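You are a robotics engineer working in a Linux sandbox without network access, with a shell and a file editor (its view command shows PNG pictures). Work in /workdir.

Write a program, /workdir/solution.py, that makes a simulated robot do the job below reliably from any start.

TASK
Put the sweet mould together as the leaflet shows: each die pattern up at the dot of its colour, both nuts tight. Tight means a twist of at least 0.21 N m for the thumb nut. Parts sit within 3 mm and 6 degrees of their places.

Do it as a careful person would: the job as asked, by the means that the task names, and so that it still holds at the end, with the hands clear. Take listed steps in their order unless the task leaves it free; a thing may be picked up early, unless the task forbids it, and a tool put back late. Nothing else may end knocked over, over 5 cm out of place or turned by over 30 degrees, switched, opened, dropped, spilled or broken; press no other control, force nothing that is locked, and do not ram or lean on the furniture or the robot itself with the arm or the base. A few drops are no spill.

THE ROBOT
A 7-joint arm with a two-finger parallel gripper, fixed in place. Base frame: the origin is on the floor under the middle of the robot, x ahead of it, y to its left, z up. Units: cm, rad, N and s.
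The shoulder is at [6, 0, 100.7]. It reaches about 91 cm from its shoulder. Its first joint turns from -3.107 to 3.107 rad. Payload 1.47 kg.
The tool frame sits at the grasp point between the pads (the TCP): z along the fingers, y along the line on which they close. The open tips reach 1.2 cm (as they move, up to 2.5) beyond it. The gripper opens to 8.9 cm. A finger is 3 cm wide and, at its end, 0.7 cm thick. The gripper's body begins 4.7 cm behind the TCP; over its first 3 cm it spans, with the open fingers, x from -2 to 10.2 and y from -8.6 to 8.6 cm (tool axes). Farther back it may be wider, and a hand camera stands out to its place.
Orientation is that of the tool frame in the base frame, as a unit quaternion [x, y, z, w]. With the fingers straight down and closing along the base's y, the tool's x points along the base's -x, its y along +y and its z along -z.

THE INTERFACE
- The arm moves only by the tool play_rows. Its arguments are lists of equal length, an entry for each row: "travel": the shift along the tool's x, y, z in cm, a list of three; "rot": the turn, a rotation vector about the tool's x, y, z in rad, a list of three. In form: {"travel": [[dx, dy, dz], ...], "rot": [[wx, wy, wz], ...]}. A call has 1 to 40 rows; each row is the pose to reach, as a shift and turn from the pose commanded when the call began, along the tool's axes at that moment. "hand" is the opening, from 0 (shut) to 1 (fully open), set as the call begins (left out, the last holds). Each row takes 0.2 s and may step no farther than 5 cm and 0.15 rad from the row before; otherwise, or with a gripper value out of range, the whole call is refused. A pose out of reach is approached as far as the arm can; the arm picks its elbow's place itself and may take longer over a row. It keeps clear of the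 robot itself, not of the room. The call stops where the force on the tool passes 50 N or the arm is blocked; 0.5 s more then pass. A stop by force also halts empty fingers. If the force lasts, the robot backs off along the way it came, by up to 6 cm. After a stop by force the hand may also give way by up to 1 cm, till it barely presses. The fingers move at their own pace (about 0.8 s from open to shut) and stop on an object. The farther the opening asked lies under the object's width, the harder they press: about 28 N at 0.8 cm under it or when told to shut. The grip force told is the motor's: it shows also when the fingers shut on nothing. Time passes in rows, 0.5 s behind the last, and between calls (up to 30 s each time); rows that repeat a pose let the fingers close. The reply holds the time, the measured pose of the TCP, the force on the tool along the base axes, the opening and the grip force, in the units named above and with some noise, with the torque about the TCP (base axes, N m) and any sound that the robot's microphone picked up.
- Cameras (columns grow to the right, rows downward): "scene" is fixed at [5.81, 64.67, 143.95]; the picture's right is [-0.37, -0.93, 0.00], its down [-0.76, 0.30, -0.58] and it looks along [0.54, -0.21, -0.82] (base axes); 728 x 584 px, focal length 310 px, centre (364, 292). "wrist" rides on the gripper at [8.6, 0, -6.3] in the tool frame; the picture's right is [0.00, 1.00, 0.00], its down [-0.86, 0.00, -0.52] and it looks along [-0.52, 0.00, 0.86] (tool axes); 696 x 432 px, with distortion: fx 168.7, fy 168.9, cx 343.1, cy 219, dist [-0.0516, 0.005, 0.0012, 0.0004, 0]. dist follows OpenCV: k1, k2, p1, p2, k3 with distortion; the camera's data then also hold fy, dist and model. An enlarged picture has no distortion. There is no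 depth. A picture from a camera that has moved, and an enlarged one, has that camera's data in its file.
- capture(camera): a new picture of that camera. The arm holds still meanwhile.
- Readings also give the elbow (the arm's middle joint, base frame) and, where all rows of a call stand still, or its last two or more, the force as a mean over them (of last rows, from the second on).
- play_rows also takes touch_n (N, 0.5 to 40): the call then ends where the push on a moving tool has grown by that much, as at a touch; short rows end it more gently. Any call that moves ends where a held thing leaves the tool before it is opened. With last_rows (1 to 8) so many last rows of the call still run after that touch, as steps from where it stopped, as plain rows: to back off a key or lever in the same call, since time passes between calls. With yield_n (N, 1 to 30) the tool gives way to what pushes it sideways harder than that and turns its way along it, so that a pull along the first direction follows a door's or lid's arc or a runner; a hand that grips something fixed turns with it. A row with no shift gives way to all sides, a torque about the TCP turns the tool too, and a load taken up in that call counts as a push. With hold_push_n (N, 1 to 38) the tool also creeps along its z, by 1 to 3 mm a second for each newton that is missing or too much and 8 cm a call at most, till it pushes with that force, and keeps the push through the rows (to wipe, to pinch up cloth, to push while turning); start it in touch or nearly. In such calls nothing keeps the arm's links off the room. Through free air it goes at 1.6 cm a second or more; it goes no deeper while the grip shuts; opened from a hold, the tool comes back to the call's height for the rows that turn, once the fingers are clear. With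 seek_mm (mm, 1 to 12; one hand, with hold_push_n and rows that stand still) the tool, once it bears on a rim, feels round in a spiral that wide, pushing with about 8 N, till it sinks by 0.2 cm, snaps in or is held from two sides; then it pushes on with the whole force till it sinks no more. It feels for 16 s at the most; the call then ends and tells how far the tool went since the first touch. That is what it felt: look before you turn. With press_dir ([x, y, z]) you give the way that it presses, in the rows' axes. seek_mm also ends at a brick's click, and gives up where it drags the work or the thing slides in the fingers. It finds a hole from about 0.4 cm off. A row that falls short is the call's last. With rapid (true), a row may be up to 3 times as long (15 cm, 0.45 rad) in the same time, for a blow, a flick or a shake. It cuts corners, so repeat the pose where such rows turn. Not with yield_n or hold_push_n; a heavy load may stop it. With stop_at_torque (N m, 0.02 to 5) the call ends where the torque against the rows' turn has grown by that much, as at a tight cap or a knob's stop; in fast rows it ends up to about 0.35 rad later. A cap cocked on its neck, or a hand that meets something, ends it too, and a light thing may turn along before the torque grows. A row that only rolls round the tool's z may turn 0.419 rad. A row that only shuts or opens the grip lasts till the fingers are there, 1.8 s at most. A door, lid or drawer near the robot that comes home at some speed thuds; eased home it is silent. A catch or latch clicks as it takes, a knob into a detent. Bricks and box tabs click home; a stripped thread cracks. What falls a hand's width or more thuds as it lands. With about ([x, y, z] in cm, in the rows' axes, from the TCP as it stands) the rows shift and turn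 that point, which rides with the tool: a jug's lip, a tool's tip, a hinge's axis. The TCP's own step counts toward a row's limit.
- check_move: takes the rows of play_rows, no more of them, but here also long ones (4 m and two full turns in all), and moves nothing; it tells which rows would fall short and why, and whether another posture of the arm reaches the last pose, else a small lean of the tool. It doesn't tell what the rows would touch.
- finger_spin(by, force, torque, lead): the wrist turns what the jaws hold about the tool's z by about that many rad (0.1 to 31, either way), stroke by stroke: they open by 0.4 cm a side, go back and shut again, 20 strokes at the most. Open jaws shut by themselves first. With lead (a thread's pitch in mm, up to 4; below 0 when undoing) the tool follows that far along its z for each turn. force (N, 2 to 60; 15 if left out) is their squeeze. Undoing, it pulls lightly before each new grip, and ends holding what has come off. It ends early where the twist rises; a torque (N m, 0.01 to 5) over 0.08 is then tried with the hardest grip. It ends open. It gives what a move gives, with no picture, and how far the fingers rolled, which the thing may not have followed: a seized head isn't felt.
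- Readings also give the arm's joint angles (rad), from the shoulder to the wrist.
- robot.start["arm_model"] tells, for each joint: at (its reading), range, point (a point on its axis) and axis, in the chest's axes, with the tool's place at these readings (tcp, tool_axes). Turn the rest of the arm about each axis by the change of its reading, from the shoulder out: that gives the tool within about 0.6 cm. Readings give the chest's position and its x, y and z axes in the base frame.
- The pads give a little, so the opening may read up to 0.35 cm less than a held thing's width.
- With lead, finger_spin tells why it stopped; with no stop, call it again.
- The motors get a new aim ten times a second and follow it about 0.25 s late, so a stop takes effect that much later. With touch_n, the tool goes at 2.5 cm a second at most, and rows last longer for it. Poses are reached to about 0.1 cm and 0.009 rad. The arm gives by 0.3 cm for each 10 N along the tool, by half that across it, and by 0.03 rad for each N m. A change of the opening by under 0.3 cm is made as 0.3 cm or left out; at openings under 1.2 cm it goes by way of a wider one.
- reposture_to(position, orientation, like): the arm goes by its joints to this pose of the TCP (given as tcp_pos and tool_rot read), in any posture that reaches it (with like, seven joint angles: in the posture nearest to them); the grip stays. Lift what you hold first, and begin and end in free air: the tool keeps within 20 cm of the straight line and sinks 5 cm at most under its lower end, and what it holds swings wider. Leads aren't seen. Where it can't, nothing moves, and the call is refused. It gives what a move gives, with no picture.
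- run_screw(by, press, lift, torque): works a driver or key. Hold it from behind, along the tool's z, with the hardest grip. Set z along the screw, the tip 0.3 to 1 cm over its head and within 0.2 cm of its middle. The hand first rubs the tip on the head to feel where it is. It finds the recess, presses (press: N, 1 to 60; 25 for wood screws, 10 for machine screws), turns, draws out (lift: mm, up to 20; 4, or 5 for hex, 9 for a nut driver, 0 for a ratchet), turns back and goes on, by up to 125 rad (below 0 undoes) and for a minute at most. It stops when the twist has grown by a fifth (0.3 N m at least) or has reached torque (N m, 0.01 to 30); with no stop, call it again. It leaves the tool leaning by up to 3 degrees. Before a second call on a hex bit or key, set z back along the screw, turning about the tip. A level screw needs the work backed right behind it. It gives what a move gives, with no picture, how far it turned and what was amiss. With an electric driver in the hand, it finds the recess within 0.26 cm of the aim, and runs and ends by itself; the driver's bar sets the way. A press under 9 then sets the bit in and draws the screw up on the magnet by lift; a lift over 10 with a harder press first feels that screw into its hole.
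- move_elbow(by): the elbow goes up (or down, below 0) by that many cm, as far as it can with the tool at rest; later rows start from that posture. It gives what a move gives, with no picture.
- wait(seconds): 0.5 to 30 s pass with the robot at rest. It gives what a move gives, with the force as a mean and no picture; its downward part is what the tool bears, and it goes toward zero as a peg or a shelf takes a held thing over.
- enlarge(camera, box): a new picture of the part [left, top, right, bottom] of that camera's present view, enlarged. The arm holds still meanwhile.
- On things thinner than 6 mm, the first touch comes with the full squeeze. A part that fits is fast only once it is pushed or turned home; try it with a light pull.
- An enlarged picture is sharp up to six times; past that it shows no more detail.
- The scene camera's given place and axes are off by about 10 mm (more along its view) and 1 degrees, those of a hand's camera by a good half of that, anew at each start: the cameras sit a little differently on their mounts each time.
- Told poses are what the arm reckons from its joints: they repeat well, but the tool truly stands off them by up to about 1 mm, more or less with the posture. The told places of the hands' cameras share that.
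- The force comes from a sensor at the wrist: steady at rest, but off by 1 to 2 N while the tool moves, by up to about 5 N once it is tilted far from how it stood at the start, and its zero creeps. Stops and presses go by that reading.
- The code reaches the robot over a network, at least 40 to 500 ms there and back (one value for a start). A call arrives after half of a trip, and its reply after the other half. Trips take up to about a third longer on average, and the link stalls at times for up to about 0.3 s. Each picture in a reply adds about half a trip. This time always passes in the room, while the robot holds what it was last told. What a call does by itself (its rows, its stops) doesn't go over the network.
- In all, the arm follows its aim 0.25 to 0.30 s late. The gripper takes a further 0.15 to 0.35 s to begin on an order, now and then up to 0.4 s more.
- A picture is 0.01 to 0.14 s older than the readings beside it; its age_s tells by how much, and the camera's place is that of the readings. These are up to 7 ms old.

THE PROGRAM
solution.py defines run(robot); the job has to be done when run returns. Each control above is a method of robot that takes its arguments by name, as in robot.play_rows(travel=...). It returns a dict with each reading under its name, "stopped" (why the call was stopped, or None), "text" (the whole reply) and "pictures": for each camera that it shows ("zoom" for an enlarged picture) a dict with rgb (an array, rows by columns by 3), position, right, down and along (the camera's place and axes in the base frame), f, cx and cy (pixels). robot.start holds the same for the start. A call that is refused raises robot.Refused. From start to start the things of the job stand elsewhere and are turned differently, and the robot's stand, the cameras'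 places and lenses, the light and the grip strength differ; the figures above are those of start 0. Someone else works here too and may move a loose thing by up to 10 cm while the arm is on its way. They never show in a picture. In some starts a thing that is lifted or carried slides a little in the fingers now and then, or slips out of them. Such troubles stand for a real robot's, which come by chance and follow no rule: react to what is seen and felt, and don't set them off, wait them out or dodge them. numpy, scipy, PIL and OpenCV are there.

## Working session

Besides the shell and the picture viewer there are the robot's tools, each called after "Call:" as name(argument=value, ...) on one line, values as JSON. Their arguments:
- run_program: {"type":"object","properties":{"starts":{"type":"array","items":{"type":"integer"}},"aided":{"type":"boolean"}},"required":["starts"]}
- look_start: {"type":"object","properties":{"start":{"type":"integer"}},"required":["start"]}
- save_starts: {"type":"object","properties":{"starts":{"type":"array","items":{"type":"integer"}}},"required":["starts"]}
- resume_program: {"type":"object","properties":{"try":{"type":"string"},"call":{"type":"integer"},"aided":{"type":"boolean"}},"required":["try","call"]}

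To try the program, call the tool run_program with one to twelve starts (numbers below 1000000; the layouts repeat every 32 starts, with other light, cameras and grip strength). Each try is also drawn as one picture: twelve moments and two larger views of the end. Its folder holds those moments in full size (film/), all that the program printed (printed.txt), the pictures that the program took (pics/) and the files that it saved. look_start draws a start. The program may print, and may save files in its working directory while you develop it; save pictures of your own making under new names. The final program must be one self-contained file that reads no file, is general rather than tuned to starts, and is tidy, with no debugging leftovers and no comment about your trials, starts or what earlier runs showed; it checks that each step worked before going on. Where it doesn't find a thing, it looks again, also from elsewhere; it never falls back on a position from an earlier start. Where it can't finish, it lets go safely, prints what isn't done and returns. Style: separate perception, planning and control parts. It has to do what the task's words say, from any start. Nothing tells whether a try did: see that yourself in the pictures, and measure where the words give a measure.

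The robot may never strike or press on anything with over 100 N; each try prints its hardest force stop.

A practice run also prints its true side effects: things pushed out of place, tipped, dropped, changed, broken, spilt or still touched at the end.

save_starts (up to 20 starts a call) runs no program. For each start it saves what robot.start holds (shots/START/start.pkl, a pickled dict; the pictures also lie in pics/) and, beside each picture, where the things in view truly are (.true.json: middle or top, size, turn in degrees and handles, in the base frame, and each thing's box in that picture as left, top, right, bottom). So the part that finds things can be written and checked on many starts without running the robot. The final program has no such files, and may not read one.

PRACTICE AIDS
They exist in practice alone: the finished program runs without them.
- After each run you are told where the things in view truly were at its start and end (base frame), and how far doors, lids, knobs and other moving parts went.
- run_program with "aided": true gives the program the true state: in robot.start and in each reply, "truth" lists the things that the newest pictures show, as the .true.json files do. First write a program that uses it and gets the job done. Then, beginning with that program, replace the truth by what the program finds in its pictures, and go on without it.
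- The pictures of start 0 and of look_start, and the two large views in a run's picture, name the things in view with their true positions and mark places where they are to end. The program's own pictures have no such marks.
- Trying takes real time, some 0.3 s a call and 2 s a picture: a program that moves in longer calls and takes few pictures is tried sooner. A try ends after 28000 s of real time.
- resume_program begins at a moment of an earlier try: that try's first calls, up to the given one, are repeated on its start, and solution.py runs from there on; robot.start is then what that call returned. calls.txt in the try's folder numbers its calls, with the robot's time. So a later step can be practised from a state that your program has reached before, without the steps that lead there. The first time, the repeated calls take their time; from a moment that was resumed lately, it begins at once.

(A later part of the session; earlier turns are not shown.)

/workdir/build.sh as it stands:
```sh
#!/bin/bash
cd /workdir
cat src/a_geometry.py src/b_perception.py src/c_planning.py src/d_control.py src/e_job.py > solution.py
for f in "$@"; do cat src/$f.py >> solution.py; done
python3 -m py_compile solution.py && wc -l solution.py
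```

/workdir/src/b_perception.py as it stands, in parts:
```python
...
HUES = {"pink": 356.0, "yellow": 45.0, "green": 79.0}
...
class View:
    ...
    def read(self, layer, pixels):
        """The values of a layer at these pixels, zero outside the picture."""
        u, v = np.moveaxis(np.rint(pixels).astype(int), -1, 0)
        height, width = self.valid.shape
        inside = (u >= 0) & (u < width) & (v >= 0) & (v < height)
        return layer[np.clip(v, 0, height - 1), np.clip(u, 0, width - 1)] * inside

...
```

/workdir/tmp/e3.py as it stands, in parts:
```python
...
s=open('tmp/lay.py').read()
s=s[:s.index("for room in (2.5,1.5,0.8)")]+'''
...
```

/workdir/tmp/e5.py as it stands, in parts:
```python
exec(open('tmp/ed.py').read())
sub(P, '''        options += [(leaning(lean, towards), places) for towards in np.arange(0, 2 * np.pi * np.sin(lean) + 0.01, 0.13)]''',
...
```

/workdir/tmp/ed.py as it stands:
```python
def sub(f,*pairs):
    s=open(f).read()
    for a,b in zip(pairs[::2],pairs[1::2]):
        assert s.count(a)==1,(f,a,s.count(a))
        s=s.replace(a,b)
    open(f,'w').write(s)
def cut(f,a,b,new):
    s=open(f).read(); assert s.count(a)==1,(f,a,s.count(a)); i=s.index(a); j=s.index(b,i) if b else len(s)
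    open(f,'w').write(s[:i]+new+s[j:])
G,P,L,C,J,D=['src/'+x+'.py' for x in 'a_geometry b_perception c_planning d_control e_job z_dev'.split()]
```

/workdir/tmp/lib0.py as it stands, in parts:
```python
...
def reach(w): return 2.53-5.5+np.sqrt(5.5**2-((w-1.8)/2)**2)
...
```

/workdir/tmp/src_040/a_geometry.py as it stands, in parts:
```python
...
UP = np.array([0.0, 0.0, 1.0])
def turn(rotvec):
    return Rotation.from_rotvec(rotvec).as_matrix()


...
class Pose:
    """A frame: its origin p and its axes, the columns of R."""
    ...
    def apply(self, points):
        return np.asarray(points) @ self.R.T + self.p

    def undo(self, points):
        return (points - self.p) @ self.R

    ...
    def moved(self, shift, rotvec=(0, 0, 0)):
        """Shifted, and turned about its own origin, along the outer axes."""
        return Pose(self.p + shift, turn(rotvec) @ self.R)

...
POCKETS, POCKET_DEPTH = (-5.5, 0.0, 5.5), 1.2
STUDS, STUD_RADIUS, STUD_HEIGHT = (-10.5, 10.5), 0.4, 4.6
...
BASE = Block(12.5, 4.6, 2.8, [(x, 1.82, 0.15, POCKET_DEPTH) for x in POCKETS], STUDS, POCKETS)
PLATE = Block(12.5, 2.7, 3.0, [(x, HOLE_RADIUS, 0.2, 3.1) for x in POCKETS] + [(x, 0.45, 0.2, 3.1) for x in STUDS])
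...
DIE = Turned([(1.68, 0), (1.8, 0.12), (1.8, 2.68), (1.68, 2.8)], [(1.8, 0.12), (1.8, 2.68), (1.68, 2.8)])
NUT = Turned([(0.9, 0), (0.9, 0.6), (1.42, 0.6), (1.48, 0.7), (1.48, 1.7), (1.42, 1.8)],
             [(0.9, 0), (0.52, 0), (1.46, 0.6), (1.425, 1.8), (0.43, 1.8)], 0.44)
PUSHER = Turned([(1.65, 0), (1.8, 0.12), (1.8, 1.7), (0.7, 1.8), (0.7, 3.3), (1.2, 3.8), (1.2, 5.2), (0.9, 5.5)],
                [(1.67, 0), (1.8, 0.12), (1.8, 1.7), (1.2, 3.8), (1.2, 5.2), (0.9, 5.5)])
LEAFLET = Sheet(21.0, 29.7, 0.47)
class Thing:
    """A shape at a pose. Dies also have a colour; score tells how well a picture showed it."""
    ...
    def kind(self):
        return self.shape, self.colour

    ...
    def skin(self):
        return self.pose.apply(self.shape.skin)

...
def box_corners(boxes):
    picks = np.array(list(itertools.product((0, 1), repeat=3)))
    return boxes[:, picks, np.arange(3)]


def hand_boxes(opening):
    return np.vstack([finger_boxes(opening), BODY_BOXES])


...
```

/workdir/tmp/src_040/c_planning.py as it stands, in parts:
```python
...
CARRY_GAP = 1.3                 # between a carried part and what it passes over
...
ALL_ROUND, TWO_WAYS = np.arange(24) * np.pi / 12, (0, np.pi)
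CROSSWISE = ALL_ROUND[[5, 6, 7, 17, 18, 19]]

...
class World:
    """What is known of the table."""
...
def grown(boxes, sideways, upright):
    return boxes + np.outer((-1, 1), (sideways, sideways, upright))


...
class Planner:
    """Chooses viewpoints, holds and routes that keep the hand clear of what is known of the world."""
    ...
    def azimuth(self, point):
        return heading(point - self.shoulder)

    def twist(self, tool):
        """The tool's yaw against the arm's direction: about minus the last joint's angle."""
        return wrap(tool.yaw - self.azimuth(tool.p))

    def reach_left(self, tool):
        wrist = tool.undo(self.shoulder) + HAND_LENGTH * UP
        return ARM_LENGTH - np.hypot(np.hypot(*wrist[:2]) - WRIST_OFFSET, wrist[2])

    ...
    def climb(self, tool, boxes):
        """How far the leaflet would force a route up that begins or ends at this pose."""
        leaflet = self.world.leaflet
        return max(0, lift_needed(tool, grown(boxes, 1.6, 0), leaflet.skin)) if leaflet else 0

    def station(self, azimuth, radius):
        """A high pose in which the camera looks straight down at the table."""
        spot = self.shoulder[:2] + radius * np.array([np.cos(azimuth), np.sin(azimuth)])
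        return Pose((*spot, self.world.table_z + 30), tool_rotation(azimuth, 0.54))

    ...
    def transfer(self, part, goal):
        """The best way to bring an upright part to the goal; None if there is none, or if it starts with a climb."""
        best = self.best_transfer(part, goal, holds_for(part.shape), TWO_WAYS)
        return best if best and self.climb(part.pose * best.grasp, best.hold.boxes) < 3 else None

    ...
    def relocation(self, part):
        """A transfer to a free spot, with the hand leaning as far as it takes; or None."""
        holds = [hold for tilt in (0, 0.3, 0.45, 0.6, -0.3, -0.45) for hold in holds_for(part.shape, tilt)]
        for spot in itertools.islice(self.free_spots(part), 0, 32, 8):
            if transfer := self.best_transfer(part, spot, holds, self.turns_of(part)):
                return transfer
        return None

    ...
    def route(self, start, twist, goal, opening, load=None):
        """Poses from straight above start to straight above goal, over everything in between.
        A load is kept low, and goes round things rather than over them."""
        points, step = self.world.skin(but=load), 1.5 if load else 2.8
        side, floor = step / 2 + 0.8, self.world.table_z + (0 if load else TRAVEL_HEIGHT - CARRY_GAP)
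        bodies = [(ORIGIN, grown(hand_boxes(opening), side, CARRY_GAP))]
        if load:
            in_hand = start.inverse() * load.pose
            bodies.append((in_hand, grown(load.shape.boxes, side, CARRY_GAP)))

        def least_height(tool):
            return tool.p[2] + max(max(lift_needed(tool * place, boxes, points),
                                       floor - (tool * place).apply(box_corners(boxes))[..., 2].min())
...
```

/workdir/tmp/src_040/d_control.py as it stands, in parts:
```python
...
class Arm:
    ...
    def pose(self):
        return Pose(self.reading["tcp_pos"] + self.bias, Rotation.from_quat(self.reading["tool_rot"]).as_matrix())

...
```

View /workdir/runs/040_start16/film.png

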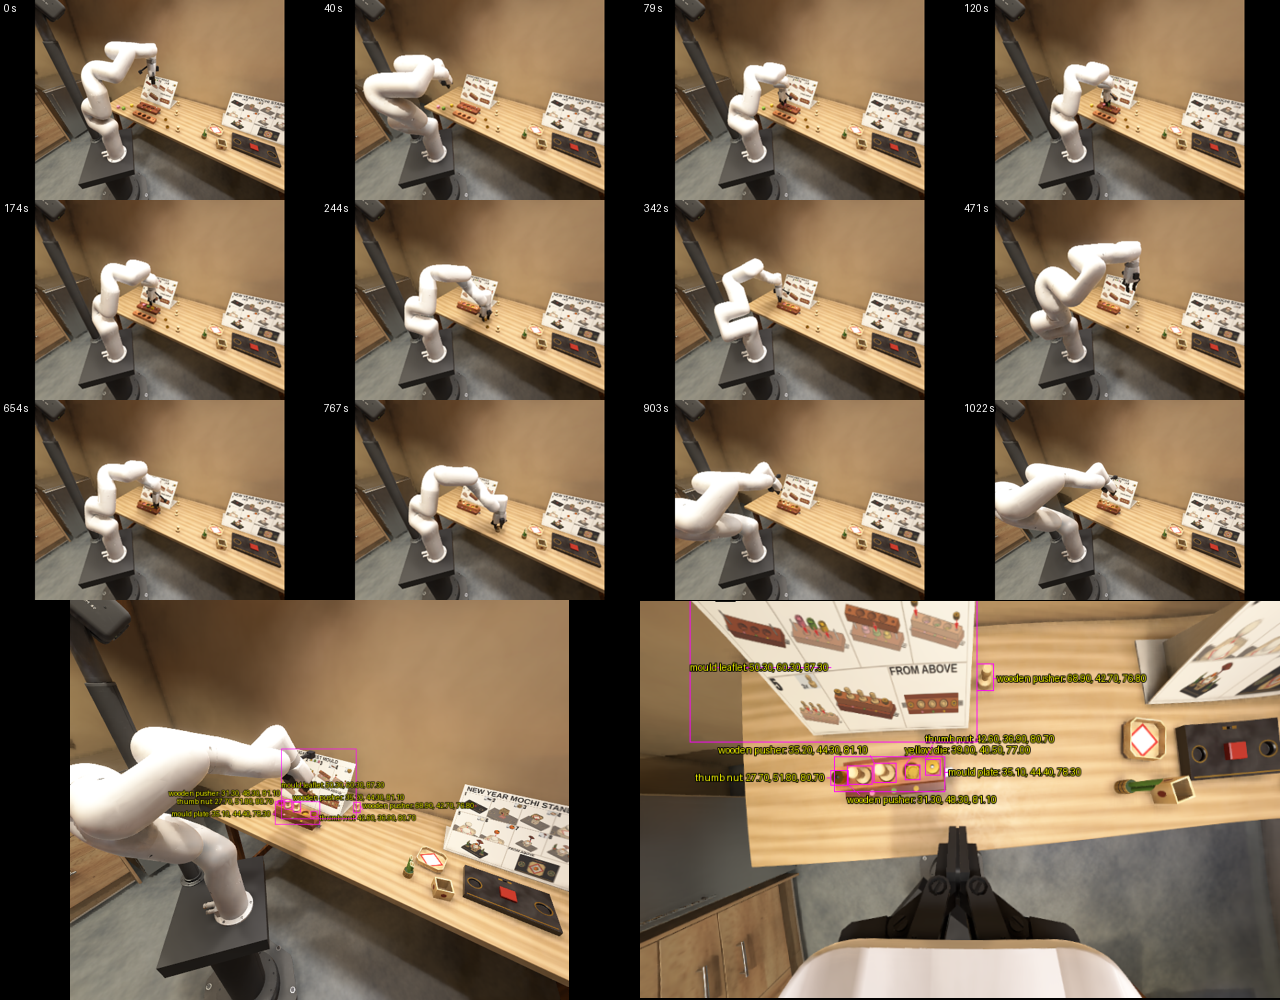

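```bash
cd /workdir; ls runs/040_start16 runs/040_start16/pics | head -20; ls runs/040_start16/pics | wc -l; tail -30 runs/040_start16/calls.txt | tr '\n' ';'; cat tmp/leaf2.py | head -30
```

```text
runs/040_start16:
calls.txt
film
film.png
pics
printed.txt
solution.py

runs/040_start16/pics:
000_scene.json
000_scene.png
000_wrist.json
000_wrist.png
004_zoom.json
004_zoom.png
005_zoom.json
005_zoom.png
006_zoom.json
006_zoom.png
007_zoom.json
486
670 980.5 s enlarge;671 980.6 s enlarge;672 980.7 s enlarge;673 980.8 s enlarge;674 983.5 s play_rows;675 983.6 s enlarge;676 983.7 s enlarge;677 983.8 s enlarge;678 983.9 s enlarge;679 988.5 s play_rows;680 988.5 s enlarge;681 988.6 s enlarge;682 988.8 s enlarge;683 988.8 s enlarge;684 1001.2 s play_rows;685 1001.2 s enlarge;686 1001.3 s enlarge;687 1001.4 s enlarge;688 1001.5 s enlarge;689 1004.5 s play_rows;690 1004.5 s enlarge;691 1004.6 s enlarge;692 1004.7 s enlarge;693 1004.8 s enlarge;694 1009.7 s play_rows;695 1009.7 s enlarge;696 1009.8 s enlarge;697 1009.9 s enlarge;698 1010.0 s enlarge;699 1021.7 s play_rows;import re,glob,json,numpy as np,sys,cv2
sys.path.insert(0,'/workdir')
from solution import *
import solution as S
np.set_printoptions(precision=2,suppress=True)
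TR={1:(57.9,59.8,-45),3:(50.9,66.1,-49),14:(29.2,74.8,-49),15:(48.1,51.9,-34)}
def load(d):
    L=open(d+'/log.txt').read()
    l=[x for x in L.split('\n') if 'measure_base cpu' in x][0]
    arrs=[np.array([float(v) for v in a.split(',')]) for a in re.findall(r'array\(\[([^\]]*)\]\)',l)]
    yaw=float(re.search(r'float64\(([^)]*)\)',l)[1])
    base=Thing(BASE,Pose(arrs[0],turn(yaw*UP))); mount=Pose(arrs[1],turn(arrs[2])); old=arrs[4]
    fs=sorted(glob.glob(d+'/pics/*_zoom.json')); J=[json.load(open(f)) for f in fs]
    k=next(i for i in range(4,len(J),4) if np.linalg.norm(np.subtract(J[i+1]['position'],J[i]['position']))>1)
    tiles=[]
    for f,j in list(zip(fs,J))[k-4:k]:
        rgb=cv2.imread(f.replace('.json','.png'))[:,:,::-1]; told=told_pose(j)
        az=heading(told.p-(6,0,0)); R=tool_rotation(az,0.54)
        tiles.append(View(rgb,told,mount,j['f'],(j['cx']-.5,j['cy']-.5),Pose(told.p-R@(8.6,0,-6.3),R),0))
    return base,tiles,old
if __name__=='__main__':
  for d in sorted(sum([glob.glob(f'runs/{r}_start*') for r in sys.argv[1:]],[]),key=lambda f:int(re.search(r'start(\d+)',f)[1])%32):
    s=int(re.search(r'start(\d+)',d)[1])%32
    try: base,tiles,old=load(d)
    except Exception as e: print(d,e); continue
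    eye=tiles[0].camera.p; z=base.pose.p[2]
    top=overhead(tiles,z,eye+6*unit((eye-(6,0,0))*(1,1,0)),56)
    lf=find_leaflet(top,base,[base])
    if lf is None: print(s,d,'NONE'); continue
    p1=lf.pose.p.copy(); sc=lf.score
```

```bash
cd /workdir && cat > tmp/reach.py <<'EOF'
import os; os.environ['OMP_NUM_THREADS']='1'
import sys,time
exec(''.join(open('/workdir/src/%s.py'%n).read() for n in 'a_geometry b_perception c_planning d_control e_job'.split()))
np.set_printoptions(precision=2,suppress=True,linewidth=200)
def world(bx,by,byaw,lx,ly,lyaw):
    w=World(); w.base=Thing(BASE,Pose((bx,by,74),turn(np.radians(byaw)*UP))); R=turn(np.radians(lyaw)*UP)
    w.leaflet=Thing(LEAFLET,Pose(np.array([lx,ly,74])-R@(0,14.85*np.sin(.47),0),R)); B=w.base.pose
    w.footholds=list(B.apply(box_corners(BASE.boxes)[0,::2]))+list(w.leaflet.pose.apply([(-15,0,0),(15,0,0)]))+list(B.apply([(-28,-12,0),(-22,0,0),(3,-13,0),(25,-12,0),(33,-10,0),(30,5,0)]))
    return w
def fitted(w,shape):
    B=w.base.pose
    W=[Thing(DIE,B*Pose((x,0,1.6)),c) for x,c in zip(POCKETS,HUES)]+[Thing(PLATE,B*Pose((0,0,2.8)))]+[Thing(NUT,B*Pose((x,0,5.8))) for x in STUDS]+[Thing(PUSHER,B*Pose((x,0,4.4))) for x in POCKETS]
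    k={DIE:2,NUT:5,PUSHER:8}[shape]; w.fitted=W[:k]; return W[k].pose.moved(.75*UP*(shape is NUT))
def attempt(w,shape,p,verbose=False):
    goal=fitted(w,shape); part=Thing(shape,Pose((*p,74))); w.loose=[part]; pl=Planner(w,np.array([6,0,100.7])); keep=list(w.footholds); w.footholds=keep+[part.pose.p]
    try:
        t=pl.transfer(part,goal); kind='T'
        if not t: t=pl.relocation(part); kind='R'
        if not t: return '#'
        st=part.pose*t.grasp
        if verbose: print(kind,'lean %.2f twist %.2f reach %.1f climb %.1f'%(np.pi-st.lean,pl.twist(st),pl.reach_left(st),pl.climb(st,t.hold.boxes)),t.goal.p)
        try: r=pl.route(pl.station(pl.azimuth(w.base.middle),34),0,st,t.hold.opening)
        except Mishap: return 'a'
        try: r2=pl.route(st,pl.twist(st),t.goal*t.grasp,t.hold.width,part)
        except Mishap: return 'c'
        top=max(q.p[2] for q in r2)-st.p[2]
        if verbose: print('approach ends',r[-1].p[2]-st.p[2],'carry top',top)
        return kind if top<13 else kind.lower()
    finally: w.footholds=keep
if __name__=='__main__':
    w=world(35.1,44.4,-45,50.3,60.3,-49); t0=time.time()
    print(attempt(w,PUSHER,(68.9,42.7),True), w.leaflet.pose.undo(np.array([68.9,42.7,74])), time.time()-t0)
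EOF
python3 tmp/reach.py
```

```text
R lean 0.45 twist -2.15 reach 2.4 climb 2.3 [63.9 35.2 74. ]
approach ends 14.164329020433328 carry top 13.30936645874884
r [25.49  9.22  0.  ] 1.8589980602264404
```

```bash
cd /workdir && cat > tmp/rmap.py <<'EOF'
import sys
exec(open('tmp/reach.py').read().split("if __name__")[0])
from multiprocessing import Pool
WS={'16':(35.1,44.4,-45,50.3,60.3,-49),'19':(28.1,58.5,-45,48.0,76.0,-45),'2':(61.2,21.5,-90,83.9,13.4,-75),'18':(40.7,-31.7,-135,50.2,-56,-143)}
name,shape=sys.argv[1],{'p':PUSHER,'n':NUT,'d':DIE}[sys.argv[2]]
w=world(*WS[name]); sgn=-1 if shape is DIE else 1
XS=sgn*np.array([12,18,21,23.5,24.5,25.5,27,29,32]); YS=[13,10,7,4,1,-3,-5]
def one(q):
    p=w.leaflet.pose.apply((*q,0))[:2]
    if np.linalg.norm(p-(6,0))>82 or (abs(q[0])<23 and q[1]>-2) or (abs(w.base.pose.undo(np.array([*p,74]))[:2])<(16,8)).all(): return '.'
    return attempt(w,shape,p)
with Pool(2) as P: R=P.map(one,[(x,y) for y in YS for x in XS],1)
print(name,sys.argv[2],XS)
for k,y in enumerate(YS): print('%4d'%y,' '.join(R[k*len(XS):(k+1)*len(XS)]))
EOF
time python3 tmp/rmap.py 16 p; time python3 tmp/rmap.py 16 d; python3 tmp/rmap.py 18 p
```

```text
16 p [12.  18.  21.  23.5 24.5 25.5 27.  29.  32. ]
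  13 . . . # # r R R R
  10 . . . # a a R R R
   7 . . . c c R R R R
   4 . . . R R R R T R
   1 . . . T T T T T T
  -3 T T T T T T T T T
  -5 T T T T T T T T T
16 d [-12.  -18.  -21.  -23.5 -24.5 -25.5 -27.  -29.  -32. ]
  13 . . . . . . . . .
  10 . . . . . . . . .
   7 . . . . . . . . .
   4 . . . # # R . . .
   1 . . . # R R R R .
  -3 T R R R R R R R R
  -5 T T R R R R R R R
18 p [12.  18.  21.  23.5 24.5 25.5 27.  29.  32. ]
  13 . . . # # # r . .
  10 . . . # # # R R R
   7 . . . # r R R R R
   4 . . . R R R R R R
   1 . . . R T T T T R
  -3 T T T T T T T T T
  -5 T T T T T T T T T
real	1m45.514s
user	3m23.397s
sys	0m0.611s

real	0m29.772s
user	0m57.346s
sys	0m0.136s
```

```bash
cd /workdir && cat > tmp/e6.py <<'EOF'
exec(open('tmp/ed.py').read())
sub(L, '''for tilt in (0, 0.3, 0.45, 0.6, -0.3, -0.45) for hold''', '''for tilt in TILTS for hold''')
sub(L, '''CROSSWISE = ''', '''TILTS = (0, 0.3, 0.45, 0.6, -0.3, -0.45, -0.6, -0.75)
CROSSWISE = ''')
sub(L, '''        A load is kept low, and goes round things rather than over them."""
        points, step = self.world.skin(but=load), 1.5 if load else 2.8
''', '''        A load is kept low, and goes round things rather than over them. Beside the leaflet the steps are short."""
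        cramped = any(self.climb(end, grown(hand_boxes(opening), 1.0, CARRY_GAP)) for end in (start, goal))
        points, step = self.world.skin(but=load), 0.8 if cramped else 1.5 if load else 2.8
''')
EOF
python3 tmp/e6.py; python3 tmp/reach.py; time python3 tmp/rmap.py 16 p; python3 tmp/rmap.py 18 p
```

```text
R lean 0.75 twist -2.15 reach 4.7 climb 0.0 [63.9 35.2 74. ]
approach ends 11.374870789165968 carry top 1.2999999999999972
R [25.49  9.22  0.  ] 2.527998924255371
16 p [12.  18.  21.  23.5 24.5 25.5 27.  29.  32. ]
  13 . . . # # r R R R
  10 . . . r r R R R R
   7 . . . r r R R R R
   4 . . . R R R R T R
   1 . . . T T T T T T
  -3 T T T T T T T T T
  -5 T T T T T T T T T
18 p [12.  18.  21.  23.5 24.5 25.5 27.  29.  32. ]
  13 . . . # # # r . .
  10 . . . # r R R R R
   7 . . . r r R R R R
   4 . . . R R R R R R
   1 . . . R T T T T R
  -3 T T T T T T T T T
  -5 T T T T T T T T T
real	1m51.866s
user	3m40.461s
sys	0m0.598s
```

```bash
cd /workdir && ./build.sh z_dev
```

```text
1931 solution.py
```

Call:
run_program(starts=[16,48,80], aided=true)

```text
start 16: the program ran to its end; ended at 918 s after 568 calls; force stops 0; side effects: none; picture: runs/041_start16/film.png
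truly, at the start (base frame, cm): pink die middle [3.8, 54.6, 75.4], turned 3.0 degrees; green die middle [9.5, 50.4, 75.4], turned 173.0 degrees; yellow die middle [18.1, 53.5, 75.4], turned -152.0 degrees; mould plate middle [28.8, 31.5, 75.5], turned -46.0 degrees; wooden pusher middle [53.8, 8.3, 76.8], turned 21.0 degrees; wooden pusher middle [60.5, 27.6, 76.8], turned -100.0 degrees; wooden pusher middle [68.9, 42.7, 76.8], turned 121.0 degrees; thumb nut middle [47.8, 22.9, 74.9], turned 42.0 degrees; thumb nut middle [46.5, 13.8, 74.9], turned 161.0 degrees; mould leaflet middle [50.3, 60.3, 87.3], turned -49.0 degrees
truly, at the end (base frame, cm): yellow die middle [39.0, 40.5, 77.0], turned 178.0 degrees; mould plate middle [35.1, 44.3, 78.3], turned -45.0 degrees; wooden pusher middle [35.1, 44.4, 81.1], turned 65.0 degrees; wooden pusher middle [31.3, 48.3, 81.1], turned -69.0 degrees; wooden pusher middle [39.0, 40.4, 81.1], turned 136.0 degrees; thumb nut middle [27.7, 51.8, 80.7], turned 59.0 degrees; thumb nut middle [42.6, 36.9, 80.7], turned 176.0 degrees; mould leaflet middle [50.3, 60.3, 87.3], turned -49.0 degrees
Thumb nut 1 is tight, at 0.30 N m.
Thumb nut 2 is tight, at 0.27 N m.
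Done: the mould is put together.

start 48: the program ran to its end; ended at 1167 s after 608 calls; force stops 0; side effects: none; picture: runs/041_start48/film.png
truly, at the start (base frame, cm): pink die middle [3.8, 54.6, 75.4], turned 3.0 degrees; green die middle [9.5, 50.4, 75.4], turned 173.0 degrees; yellow die middle [18.1, 53.5, 75.4], turned -152.0 degrees; mould plate middle [28.8, 31.5, 75.5], turned -46.0 degrees; wooden pusher middle [53.8, 8.3, 76.8], turned 21.0 degrees; wooden pusher middle [60.5, 27.6, 76.8], turned -100.0 degrees; wooden pusher middle [68.9, 42.7, 76.8], turned 121.0 degrees; thumb nut middle [47.8, 22.9, 74.9], turned 42.0 degrees; thumb nut middle [46.5, 13.8, 74.9], turned 161.0 degrees; bamboo posy middle [71.2, -3.0, 79.1], turned 10.0 degrees
truly, at the end (base frame, cm): yellow die middle [39.0, 40.5, 77.0], turned 178.0 degrees; mould plate middle [35.1, 44.4, 78.3], turned -45.0 degrees; wooden pusher middle [35.2, 44.4, 81.1], turned 65.0 degrees; wooden pusher middle [31.2, 48.3, 81.1], turned -59.0 degrees; wooden pusher middle [39.0, 40.4, 81.1], turned 150.0 degrees; thumb nut middle [27.7, 51.8, 80.7], turned 63.0 degrees; thumb nut middle [42.6, 36.9, 80.7], turned 176.0 degrees; mould leaflet middle [50.3, 60.3, 87.3], turned -49.0 degrees
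putting on thumb nut 1: the arm was stopped: stopped in row 6: the held thing left the tool; the commanded pose is now the measured one
Thumb nut 1 is tight, at 0.30 N m.
Thumb nut 2 is tight, at 0.30 N m.
fitting pusher 3: the arm was stopped: stopped in row 15: the held thing left the tool; the commanded pose is now the measured one
Done: the mould is put together.

start 80: the program ran to its end; ended at 1208 s after 658 calls; force stops 0; side effects: none; picture: runs/041_start80/film.png
truly, at the start (base frame, cm): pink die middle [3.8, 54.6, 75.4], turned 3.0 degrees; green die middle [9.5, 50.4, 75.4], turned 173.0 degrees; yellow die middle [18.1, 53.5, 75.4], turned -152.0 degrees; mould plate middle [28.8, 31.5, 75.5], turned -46.0 degrees; wooden pusher middle [53.8, 8.3, 76.8], turned 21.0 degrees; wooden pusher middle [60.5, 27.6, 76.8], turned -100.0 degrees; wooden pusher middle [68.9, 42.7, 76.8], turned 121.0 degrees; thumb nut middle [47.8, 22.9, 74.9], turned 42.0 degrees; thumb nut middle [46.5, 13.8, 74.9], turned 161.0 degrees
truly, at the end (base frame, cm): mould plate middle [35.2, 44.4, 78.3], turned -45.0 degrees; wooden pusher middle [35.1, 44.4, 81.1], turned 65.0 degrees; wooden pusher middle [31.2, 48.3, 81.1], turned -69.0 degrees; wooden pusher middle [39.1, 40.4, 81.1], turned 141.0 degrees; thumb nut middle [27.7, 51.8, 80.7], turned 61.0 degrees; thumb nut middle [42.6, 36.9, 80.7], turned 177.0 degrees; mould leaflet middle [50.3, 60.3, 87.3], turned -49.0 degrees
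fitting the yellow die: it isn't where it was
Thumb nut 1 is tight, at 0.25 N m.
Thumb nut 2 is tight, at 0.26 N m.
Done: the mould is put together.
```

```bash
cd /workdir && for s in 16 48 80; do echo == $s; awk '/^relocation/{f=1} f' runs/041_start$s/log.txt | grep -vE "^route|settle|inhand change" | head -24 | cut -c1-200; done; grep -E "tighten cpu" runs/041_start*/log.txt
```

```text
== 16
relocation t 789.3 pusher[68.89  42.76  76.709]
  relocation cpu 1.6 to [63.89  35.26  73.959] w 2.4 open 3.8 toollean 0.60 twists -2.15 -1.83 climb 0.0
pick t 789.3 pusher[68.89  42.76  76.709]
  route cpu 0.6 None
  see d058_finds_pusher.jpg OK 0.71 [68.908 42.821 76.709] lean 0.000 truth-err [ 0.01  0.12 -0.09] tilt 0
  play ['play', 'feel_down'] t 823.7 [68.95  41.198 82.844] F [0.6, -0.5, 0.2] Tz 0.08 w 3.81 g 0.0 q7 1.698  []
  see d059_finds_pusher.jpg OK 0.63 [68.942 42.808 76.709] lean 0.000 truth-err [ 0.04  0.11 -0.09] tilt 0
  play ['play', 'feel_down'] t 828.8 [68.9   41.178 79.594] F [0.5, -0.6, 0.1] Tz 0.06 w 3.81 g 0.2 q7 1.667  []
  play ['play', 'set_opening'] t 830.0 [68.9   41.178 79.604] F [0.4, -0.6, 0.3] Tz 0.06 w 2.42 g 22.5 q7 1.667  []
  see d060_finds_pusher.jpg OK 0.66 [68.943 42.885 76.709] lean 0.000 truth-err [ 0.04  0.19 -0.09] tilt 0
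  pick cpu 0.9 [ 1.787 -0.012  5.63 ]
  route cpu 0.8 n 12 top 1.3 bow 0.4
set_down t 836.0
line_up t 836.0
  see d061_inhand.jpg OK 0.65 [63.918 35.408 78.014] lean 0.006 truth-err [0.02 0.11 0.01] tilt 0
  see d062_inhand.jpg OK 0.65 [63.889 35.294 77.069] lean 0.007 truth-err [-0.01  0.09 -0.03] tilt 0
  line_up cpu 0.4 (array([1.803, 0.013, 5.593]), array([-0.019,  0.038,  0.36 ]))
  play ['play', 'feel_down'] t 839.9 [64.397 33.694 79.604] F [0.6, -0.5, 0.7] Tz 0.03 w 2.42 g 22.6 q7 1.335 stopped in row 7: the force on the tool changed by as much as was aske []
  play ['play', 'set_opening'] t 841.1 [64.387 33.684 79.604] F [0.3, -0.7, 0.4] Tz 0.03 w 3.74 g 0.2 q7 1.335  []
  route cpu 0.1 None
transfer t 850.0 pusher[63.89  35.26  76.709]
  transfer cpu 0.4 w 2.4 open 3.8 twists -1.33 -1.67 reach 4.6
pick t 850.0 pusher[63.89  35.26  76.709]
  route cpu 0.3 None
== 48
relocation t 989.0 pusher[68.861 42.676 76.725]
  relocation cpu 1.5 to [63.861 32.676 73.975] w 2.4 open 3.8 toollean 0.60 twists -2.15 -1.80 climb 0.0
pick t 989.0 pusher[68.861 42.676 76.725]
  route cpu 0.5 None
  see d063_finds_pusher.jpg OK 0.75 [68.867 42.696 76.725] lean 0.000 truth-err [-0.03 -0.   -0.08] tilt 0
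  play ['play', 'feel_down'] t 1024.5 [68.836 41.087 82.854] F [0.2, 0.2, 0.3] Tz 0.03 w 3.8 g 0.0 q7 1.705  []
  see d064_finds_pusher.jpg OK 0.68 [68.849 42.718 76.725] lean 0.000 truth-err [-0.05  0.02 -0.08] tilt 0
  play ['play', 'feel_down'] t 1028.9 [68.806 41.137 79.654] F [0.2, 0.1, 0.5] Tz 0.02 w 3.8 g 0.1 q7 1.676  []
  play ['play', 'set_opening'] t 1030.5 [68.796 41.147 79.674] F [0.3, 0.1, 0.5] Tz 0.03 w 2.4 g 27.7 q7 1.676  []
  see d065_finds_pusher.jpg OK 0.68 [68.788 42.772 76.725] lean 0.000 truth-err [-0.01  0.07 -0.08] tilt 0
  pick cpu 0.8 [1.88  0.045 5.607]
  route cpu 1.0 n 15 top 1.3 bow 0.0
  play ['play', 'follow'] t 1037.3 [64.276 31.137 80.944] F [0.1, -0.2, 0.0] Tz 0.02 w 0.0 g 22.9 q7 1.309 stopped in row 15: the held thing left the tool; the commanded pose is []
install MISHAP the arm was stopped: stopped in row 15: the held thing left the tool; the commanded pose is now the measured one
let_go t 1037.3
install t 1037.3 pusher[38.984 40.373 81.125]
  route cpu 0.2 None
survey t 1046.8
  route cpu 0.0 None
  route cpu 0.1 None
  survey cpu 2.6 pusher[64.4 35.4]:0.72
  route cpu 0.1 None
  route cpu 0.0 None
  route cpu 0.1 None
== 80
relocation t 1059.2 pusher[69.037 42.727 76.745]
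  relocation cpu 1.4 to [64.037 32.727 73.995] w 2.4 open 3.8 toollean 0.60 twists -2.15 -1.80 climb 0.0
pick t 1059.2 pusher[69.037 42.727 76.745]
  route cpu 0.5 None
  see d062_finds_pusher.jpg OK 0.72 [69.004 42.707 76.745] lean 0.000 truth-err [ 0.1   0.01 -0.06] tilt 0
  play ['play', 'feel_down'] t 1096.6 [69.014 41.102 82.867] F [0.5, 0.8, 0.4] Tz 0.05 w 3.81 g 0.0 q7 1.929  []
  see d063_finds_pusher.jpg OK 0.70 [68.973 42.735 76.745] lean 0.000 truth-err [ 0.07  0.03 -0.06] tilt 0
  play ['play', 'feel_down'] t 1102.7 [69.024 41.132 79.657] F [0.7, 0.7, 0.5] Tz 0.06 w 3.81 g 0.0 q7 1.902  []
  play ['play', 'set_opening'] t 1104.4 [69.024 41.152 79.687] F [0.8, 0.8, 0.6] Tz 0.04 w 2.4 g 21.9 q7 1.906  []
  see d064_finds_pusher.jpg OK 0.69 [69.049 42.808 76.745] lean 0.000 truth-err [ 0.05  0.01 -0.06] tilt 0
  pick cpu 0.8 [1.82  0.021 5.627]
  route cpu 0.9 n 15 top 1.3 bow 0.0
set_down t 1111.8
line_up t 1111.8
  see d065_inhand.jpg OK 0.64 [64.116 32.862 78.014] lean 0.004 truth-err [ 0.12 -0.04  0.01] tilt 0
  see d066_inhand.jpg OK 0.65 [64.001 32.683 77.178] lean 0.005 truth-err [ 0.1  -0.02 -0.02] tilt 0
  line_up cpu 0.5 (array([1.873, 0.014, 5.572]), array([-0.043, -0.033,  0.433]))
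  play ['play', 'feel_down'] t 1122.1 [64.509 31.168 79.7  ] F [0.6, 1.1, 0.8] Tz 0.07 w 2.4 g 21.3 q7 1.587 stopped in row 8: the force on the tool changed by as much as was aske []
  play ['play', 'set_opening'] t 1123.5 [64.509 31.168 79.7  ] F [0.5, 0.7, 0.3] Tz 0.06 w 3.76 g 0.1 q7 1.587  []
  route cpu 0.2 None
transfer t 1133.3 pusher[64.037 32.727 76.745]
  transfer cpu 0.2 w 2.4 open 3.8 twists -1.30 -1.67 reach 5.8
pick t 1133.3 pusher[64.037 32.727 76.745]
  route cpu 0.1 None
runs/041_start16/log.txt:  tighten cpu 0.1 0.30000000000000004
runs/041_start16/log.txt:  tighten cpu 0.1 0.265
runs/041_start48/log.txt:  tighten cpu 0.1 0.305
runs/041_start48/log.txt:  tighten cpu 0.1 0.305
runs/041_start80/log.txt:  tighten cpu 0.2 0.25166666666666665
runs/041_start80/log.txt:  tighten cpu 0.1 0.2633333333333333
```

```bash
cd /workdir && for d in runs/03[2-5]_start* runs/039_start* runs/041_start*; do g=$(grep "'set_opening'\]" $d/log.txt | grep -E " w 2\.9" | sed 's/.* g //' | cut -d' ' -f1 | sort -n | awk '{a[NR]=$1} END{print a[int(NR/2)+1]}'); echo "$g $(basename $d) $(grep 'tighten cpu' $d/log.txt | awk '{printf "%.3f ", $4}')"; done | sort -n | head -24; grep -n -B3 -A4 "^tighten" runs/041_start80/log.txt | cut -c1-170 | head -24
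```

```text
20.0 032_start1 0.265 0.298 
21.9 039_start256 0.295 
22.1 041_start80 0.252 0.263 
22.8 032_start130 0.257 0.275 
22.8 032_start139 0.293 0.288 
22.8 032_start143 0.270 0.265 
22.9 034_start199 0.270 0.280 
23.1 041_start16 0.300 0.265 
24.9 032_start142 0.268 0.275 
24.9 033_start142 0.307 0.293 
26.9 032_start138 0.267 0.292 
27.0 033_start171 0.290 0.305 
27.7 032_start140 0.310 0.325 
27.8 032_start110 0.313 0.285 
27.8 034_start192 0.297 0.315 
27.8 034_start195 0.300 0.312 
27.8 034_start201 0.298 0.300 
27.8 034_start202 0.305 0.318 
27.8 039_start260 0.303 0.313 
27.9 032_start134 0.287 0.293 
27.9 033_start135 0.285 0.295 
27.9 033_start164 0.302 0.295 
27.9 033_start175 0.313 0.295 
27.9 033_start206 0.297 0.315 
274-  play ['play', 'set_opening'] t 581.0 [27.754 51.752 82.787] F [-0.1, -0.2, 0.3] Tz -0.01 w 3.01 g 21.9 q7 -1.422  []
275-  play ['play', 'roll'] t 583.5 [27.774 51.622 82.757] F [-1.5, -2.2, 1.5] Tz -0.03 w 2.96 g 21.8 q7 0.291 stopped in row 9: the torque grew by the amount asked; the 
276-  play ['play', 'set_opening'] t 584.9 [27.884 51.692 82.747] F [0.0, 0.3, 0.0] Tz -0.01 w 3.68 g 0.1 q7 0.288  []
277:tighten t 584.9 thumb nut[27.806 51.695 80.708]
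278-  settle 0.08 0.08 0.02
279-  play ['play', 'set_opening'] t 595.0 [27.804 51.702 82.737] F [0.2, 0.3, 0.1] Tz -0.03 w 2.96 g 22.3 q7 -1.412  []
280-  play ['play', 'set_opening'] t 627.5 [27.814 51.732 82.707] F [-0.5, 0.7, 0.0] Tz -0.02 w 3.68 g 0.0 q7 -0.442  []
281-  tighten cpu 0.2 0.25166666666666665
--
370-  play ['play', 'set_opening'] t 879.6 [42.626 36.84  82.805] F [-2.1, -0.7, 0.6] Tz -0.03 w 3.01 g 22.2 q7 -1.623  []
371-  play ['play', 'roll'] t 882.0 [42.736 36.87  82.785] F [1.1, 0.4, 0.0] Tz -0.03 w 2.96 g 21.9 q7 0.042 stopped in row 9: the torque grew by the amount asked; the co
372-  play ['play', 'set_opening'] t 883.4 [42.666 36.89  82.755] F [-0.4, 0.7, -0.1] Tz -0.02 w 3.68 g 0.0 q7 0.042  []
373:tighten t 883.4 thumb nut[42.677 36.868 80.708]
374-  settle 0.08 0.08 0.09 0.06
375-  play ['play', 'set_opening'] t 895.3 [42.676 36.82  82.835] F [-2.0, -1.0, 1.2] Tz -0.01 w 3.01 g 21.8 q7 -1.628  []
376-  play ['play', 'set_opening'] t 927.5 [42.636 36.88  82.805] F [0.1, 0.9, 0.2] Tz -0.01 w 3.68 g 0.1 q7 -0.639  []
377-  tighten cpu 0.1 0.2633333333333333
```

```bash
cd /workdir && grep -nE " (583|584|595|596)\.[0-9] s" runs/041_start80/calls.txt; cat > tmp/probe.py <<'EOF'
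import numpy as np
def run(robot):
    Z=[[0,0,0]]
    def still(n=3, **k):
        return np.mean([robot.play_rows(travel=Z, rot=Z, **k)['wrist_torque'][2] for _ in range(n)])
    def yaw():
        return [t.get('turn') or t.get('turned') or t for t in robot.capture(camera='wrist')['truth'] if 'nut' in t['name']]
    def series(step, n):
        out=[]
        for _ in range(n):
            r=robot.play_rows(travel=Z, rot=[[0,0,step]]); out.append(r['wrist_torque'][2])
        return np.round(out,2).tolist(), r['finger_force']
    print('gripped', still(6), yaw())
    print(*series(0.035, 30)); print('held', still(8), yaw())
    robot.play_rows(travel=Z, rot=Z, hand=3.65/8.88); print('zero', still(8), yaw())
    robot.play_rows(travel=Z*3, rot=[[0,0,-0.3],[0,0,-0.6],[0,0,-0.9]])
    r=robot.finger_spin(by=1.0, force=60, torque=0.35); print(r['text'][:600]); print(yaw())
    robot.play_rows(travel=Z, rot=Z, hand=3.65/8.88); print('zero', still(8))
    robot.play_rows(travel=Z, rot=Z, hand=0)
    print('undo', *series(-0.02, 24)); print(yaw())
EOF
cp tmp/probe.py solution.py
```

```text
310:310 583.5 s play_rows
311:311 584.9 s play_rows
318:318 595.0 s play_rows
319:319 596.0 s play_rows
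```

Call:
resume_program(try="041_start80", call=318, aided=true)

```text
start 80: the program ran to its end; ended at 706 s after 94 calls; force stops 0; side effects: sp nut0 is still touched; picture: runs/042_start80/film.png
truly, at the start (base frame, cm): pink die middle [3.8, 54.6, 75.4], turned 3.0 degrees; green die middle [9.5, 50.4, 75.4], turned 173.0 degrees; yellow die middle [18.1, 53.5, 75.4], turned -152.0 degrees; mould plate middle [28.8, 31.5, 75.5], turned -46.0 degrees; wooden pusher middle [53.8, 8.3, 76.8], turned 21.0 degrees; wooden pusher middle [60.5, 27.6, 76.8], turned -100.0 degrees; wooden pusher middle [68.9, 42.7, 76.8], turned 121.0 degrees; thumb nut middle [47.8, 22.9, 74.9], turned 42.0 degrees; thumb nut middle [46.5, 13.8, 74.9], turned 161.0 degrees
truly, at the end (base frame, cm): pink die middle [31.2, 48.2, 77.0], turned -27.0 degrees; mould plate middle [35.2, 44.4, 78.3], turned -45.0 degrees; wooden pusher middle [53.8, 8.3, 76.8], turned 21.0 degrees; wooden pusher middle [60.5, 27.6, 76.8], turned -100.0 degrees; wooden pusher middle [68.9, 42.7, 76.8], turned 121.0 degrees; thumb nut middle [27.7, 51.8, 80.7], turned 80.0 degrees; thumb nut middle [46.5, 13.8, 74.9], turned 161.0 degrees; mould leaflet middle [50.3, 60.3, 87.3], turned -49.0 degrees
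gripped -0.005 [{'name': 'thumb nut', 'centre': [27.7, 51.8, 80.7], 'size': [3.0, 3.0, 1.8], 'yaw': 79.0, 'tilt': 0, 'foot_top_z': [79.8, 81.6]}, {'name': 'thumb nut', 'centre': [46.5, 13.8, 74.9], 'size': [3.0, 3.0, 1.8], 'yaw': 161.0, 'tilt': 0, 'foot_top_z': [74.0, 75.8]}]
[0.03, 0.06, 0.07, 0.08, 0.16, 0.15, 0.22, 0.25, 0.21, 0.18, 0.15, 0.14, 0.1, 0.11, 0.05, 0.16, 0.22, 0.26, 0.28, 0.22, 0.2, 0.18, 0.13, 0.16, 0.11, 0.07, 0.04, 0.12, 0.14, 0.21] 21.7
held 0.03 [{'name': 'thumb nut', 'centre': [27.7, 51.8, 80.7], 'size': [3.0, 3.0, 1.8], 'yaw': 61.0, 'tilt': 0, 'foot_top_z': [79.8, 81.6]}, {'name': 'thumb nut', 'centre': [46.5, 13.8, 74.9], 'size': [3.0, 3.0, 1.8], 'yaw': 161.0, 'tilt': 0, 'foot_top_z': [74.0, 75.8]}]
zero -0.015 [{'name': 'thumb nut', 'centre': [27.7, 51.8, 80.7], 'size': [3.0, 3.0, 1.8], 'yaw': 61.0, 'tilt': 0, 'foot_top_z': [79.8, 81.6]}, {'name': 'thumb nut', 'centre': [46.5, 13.8, 74.9], 'size': [3.0, 3.0, 1.8], 'yaw': 161.0, 'tilt': 0, 'foot_top_z': [74.0, 75.8]}]
t: 669.2
tcp_pos: [27.71, 51.69, 82.79]
tool_rot: [0.721, 0.693, 0.001, 0.0]
ft_force: [-0.3, 0.2, 0.0]
mean force: [-0.52, 0.46, 0.04]
wrist_torque: [-0.02, -0.03, -0.02]
width: 4.48
finger_force: 0.1
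joint angles: [0.962, 0.475, 0.237, 1.838, -0.143, 0.845, -0.264]
elbow: [15.3, 15.41, 124.4]
chest position: [0.01, 0.0, 100.72]
chest axes: [[1.0, 0.0, 0.0], [0.0, 1.0, 0.0], [0.0, 0.0, 1.0]]
fingers rolled: 0.995
strokes: 2
[{'name': 'thumb nut', 'centre': [27.7, 51.8, 80.7], 'size': [3.0, 3.0, 1.8], 'yaw': 61.0, 'tilt': 0, 'foot_top_z': [79.8, 81.6]}, {'name': 'thumb nut', 'centre': [46.5, 13.8, 74.9], 'size': [3.0, 3.0, 1.8], 'yaw': 161.0, 'tilt': 0, 'foot_top_z': [74.0, 75.8]}]
zero -0.018750000000000003
undo [-0.14, -0.07, -0.06, -0.17, -0.19, -0.2, -0.19, -0.28, -0.26, -0.25, -0.16, -0.19, -0.2, -0.17, -0.15, -0.13, -0.1, -0.07, -0.1, -0.07, -0.06, -0.05, -0.04, -0.02] 21.8
[{'name': 'thumb nut', 'centre': [27.7, 51.8, 80.7], 'size': [3.0, 3.0, 1.8], 'yaw': 80.0, 'tilt': 0, 'foot_top_z': [79.8, 81.6]}, {'name': 'thumb nut', 'centre': [46.5, 13.8, 74.9], 'size': [3.0, 3.0, 1.8], 'yaw': 161.0, 'tilt': 0, 'foot_top_z': [74.0, 75.8]}]
```

```bash
cd /workdir && ./build.sh
```

```text
1784 solution.py
```

```bash
cd /workdir && python3 tmp/rmap.py 16 d; python3 tmp/rmap.py 18 d;  python3 tmp/rmap.py 16 n; python3 tmp/rmap.py 2 d
```

```text
16 d [-12.  -18.  -21.  -23.5 -24.5 -25.5 -27.  -29.  -32. ]
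  13 . . . . . . . . .
  10 . . . . . . . . .
   7 . . . . . . . . .
   4 . . . # # R . . .
   1 . . . # R R R R .
  -3 T R R R R R R R R
  -5 T T R R R R R R R
18 d [-12.  -18.  -21.  -23.5 -24.5 -25.5 -27.  -29.  -32. ]
  13 . . . # # . . . .
  10 . . . # # # R R R
   7 . . . # r r R R R
   4 . . . # R R R R R
   1 . . . R R R T R R
  -3 T T T T T T T T T
  -5 T T T T T T T T T
16 n [12.  18.  21.  23.5 24.5 25.5 27.  29.  32. ]
  13 . . . # # r R R R
  10 . . . # r R R R R
   7 . . . r R R R R R
   4 . . . R R R R T R
   1 . . . R R T T T T
  -3 T T T T T T T T T
  -5 T T T T T T T T T
2 d [-12.  -18.  -21.  -23.5 -24.5 -25.5 -27.  -29.  -32. ]
  13 . . . . . . . . .
  10 . . . . . . . . .
   7 . . . # r R R R .
   4 . . . # R R R R R
   1 . . . R R R R R R
  -3 T T . . . . . R R
  -5 T . . . . . . T T
```

```bash
cd /workdir && ./build.sh && awk 'length>120{print FNR": "length}' solution.py; grep -cE "truth|dev only|imwrite" solution.py; rm -rf tmp/src_043; cp -r src tmp/src_043; cp solution.py tmp/solution_043.py; md5sum solution.py
```

```text
1784 solution.py
0
32a26976bd0fdbc0e2a50e8d6d1d7481  solution.py
```

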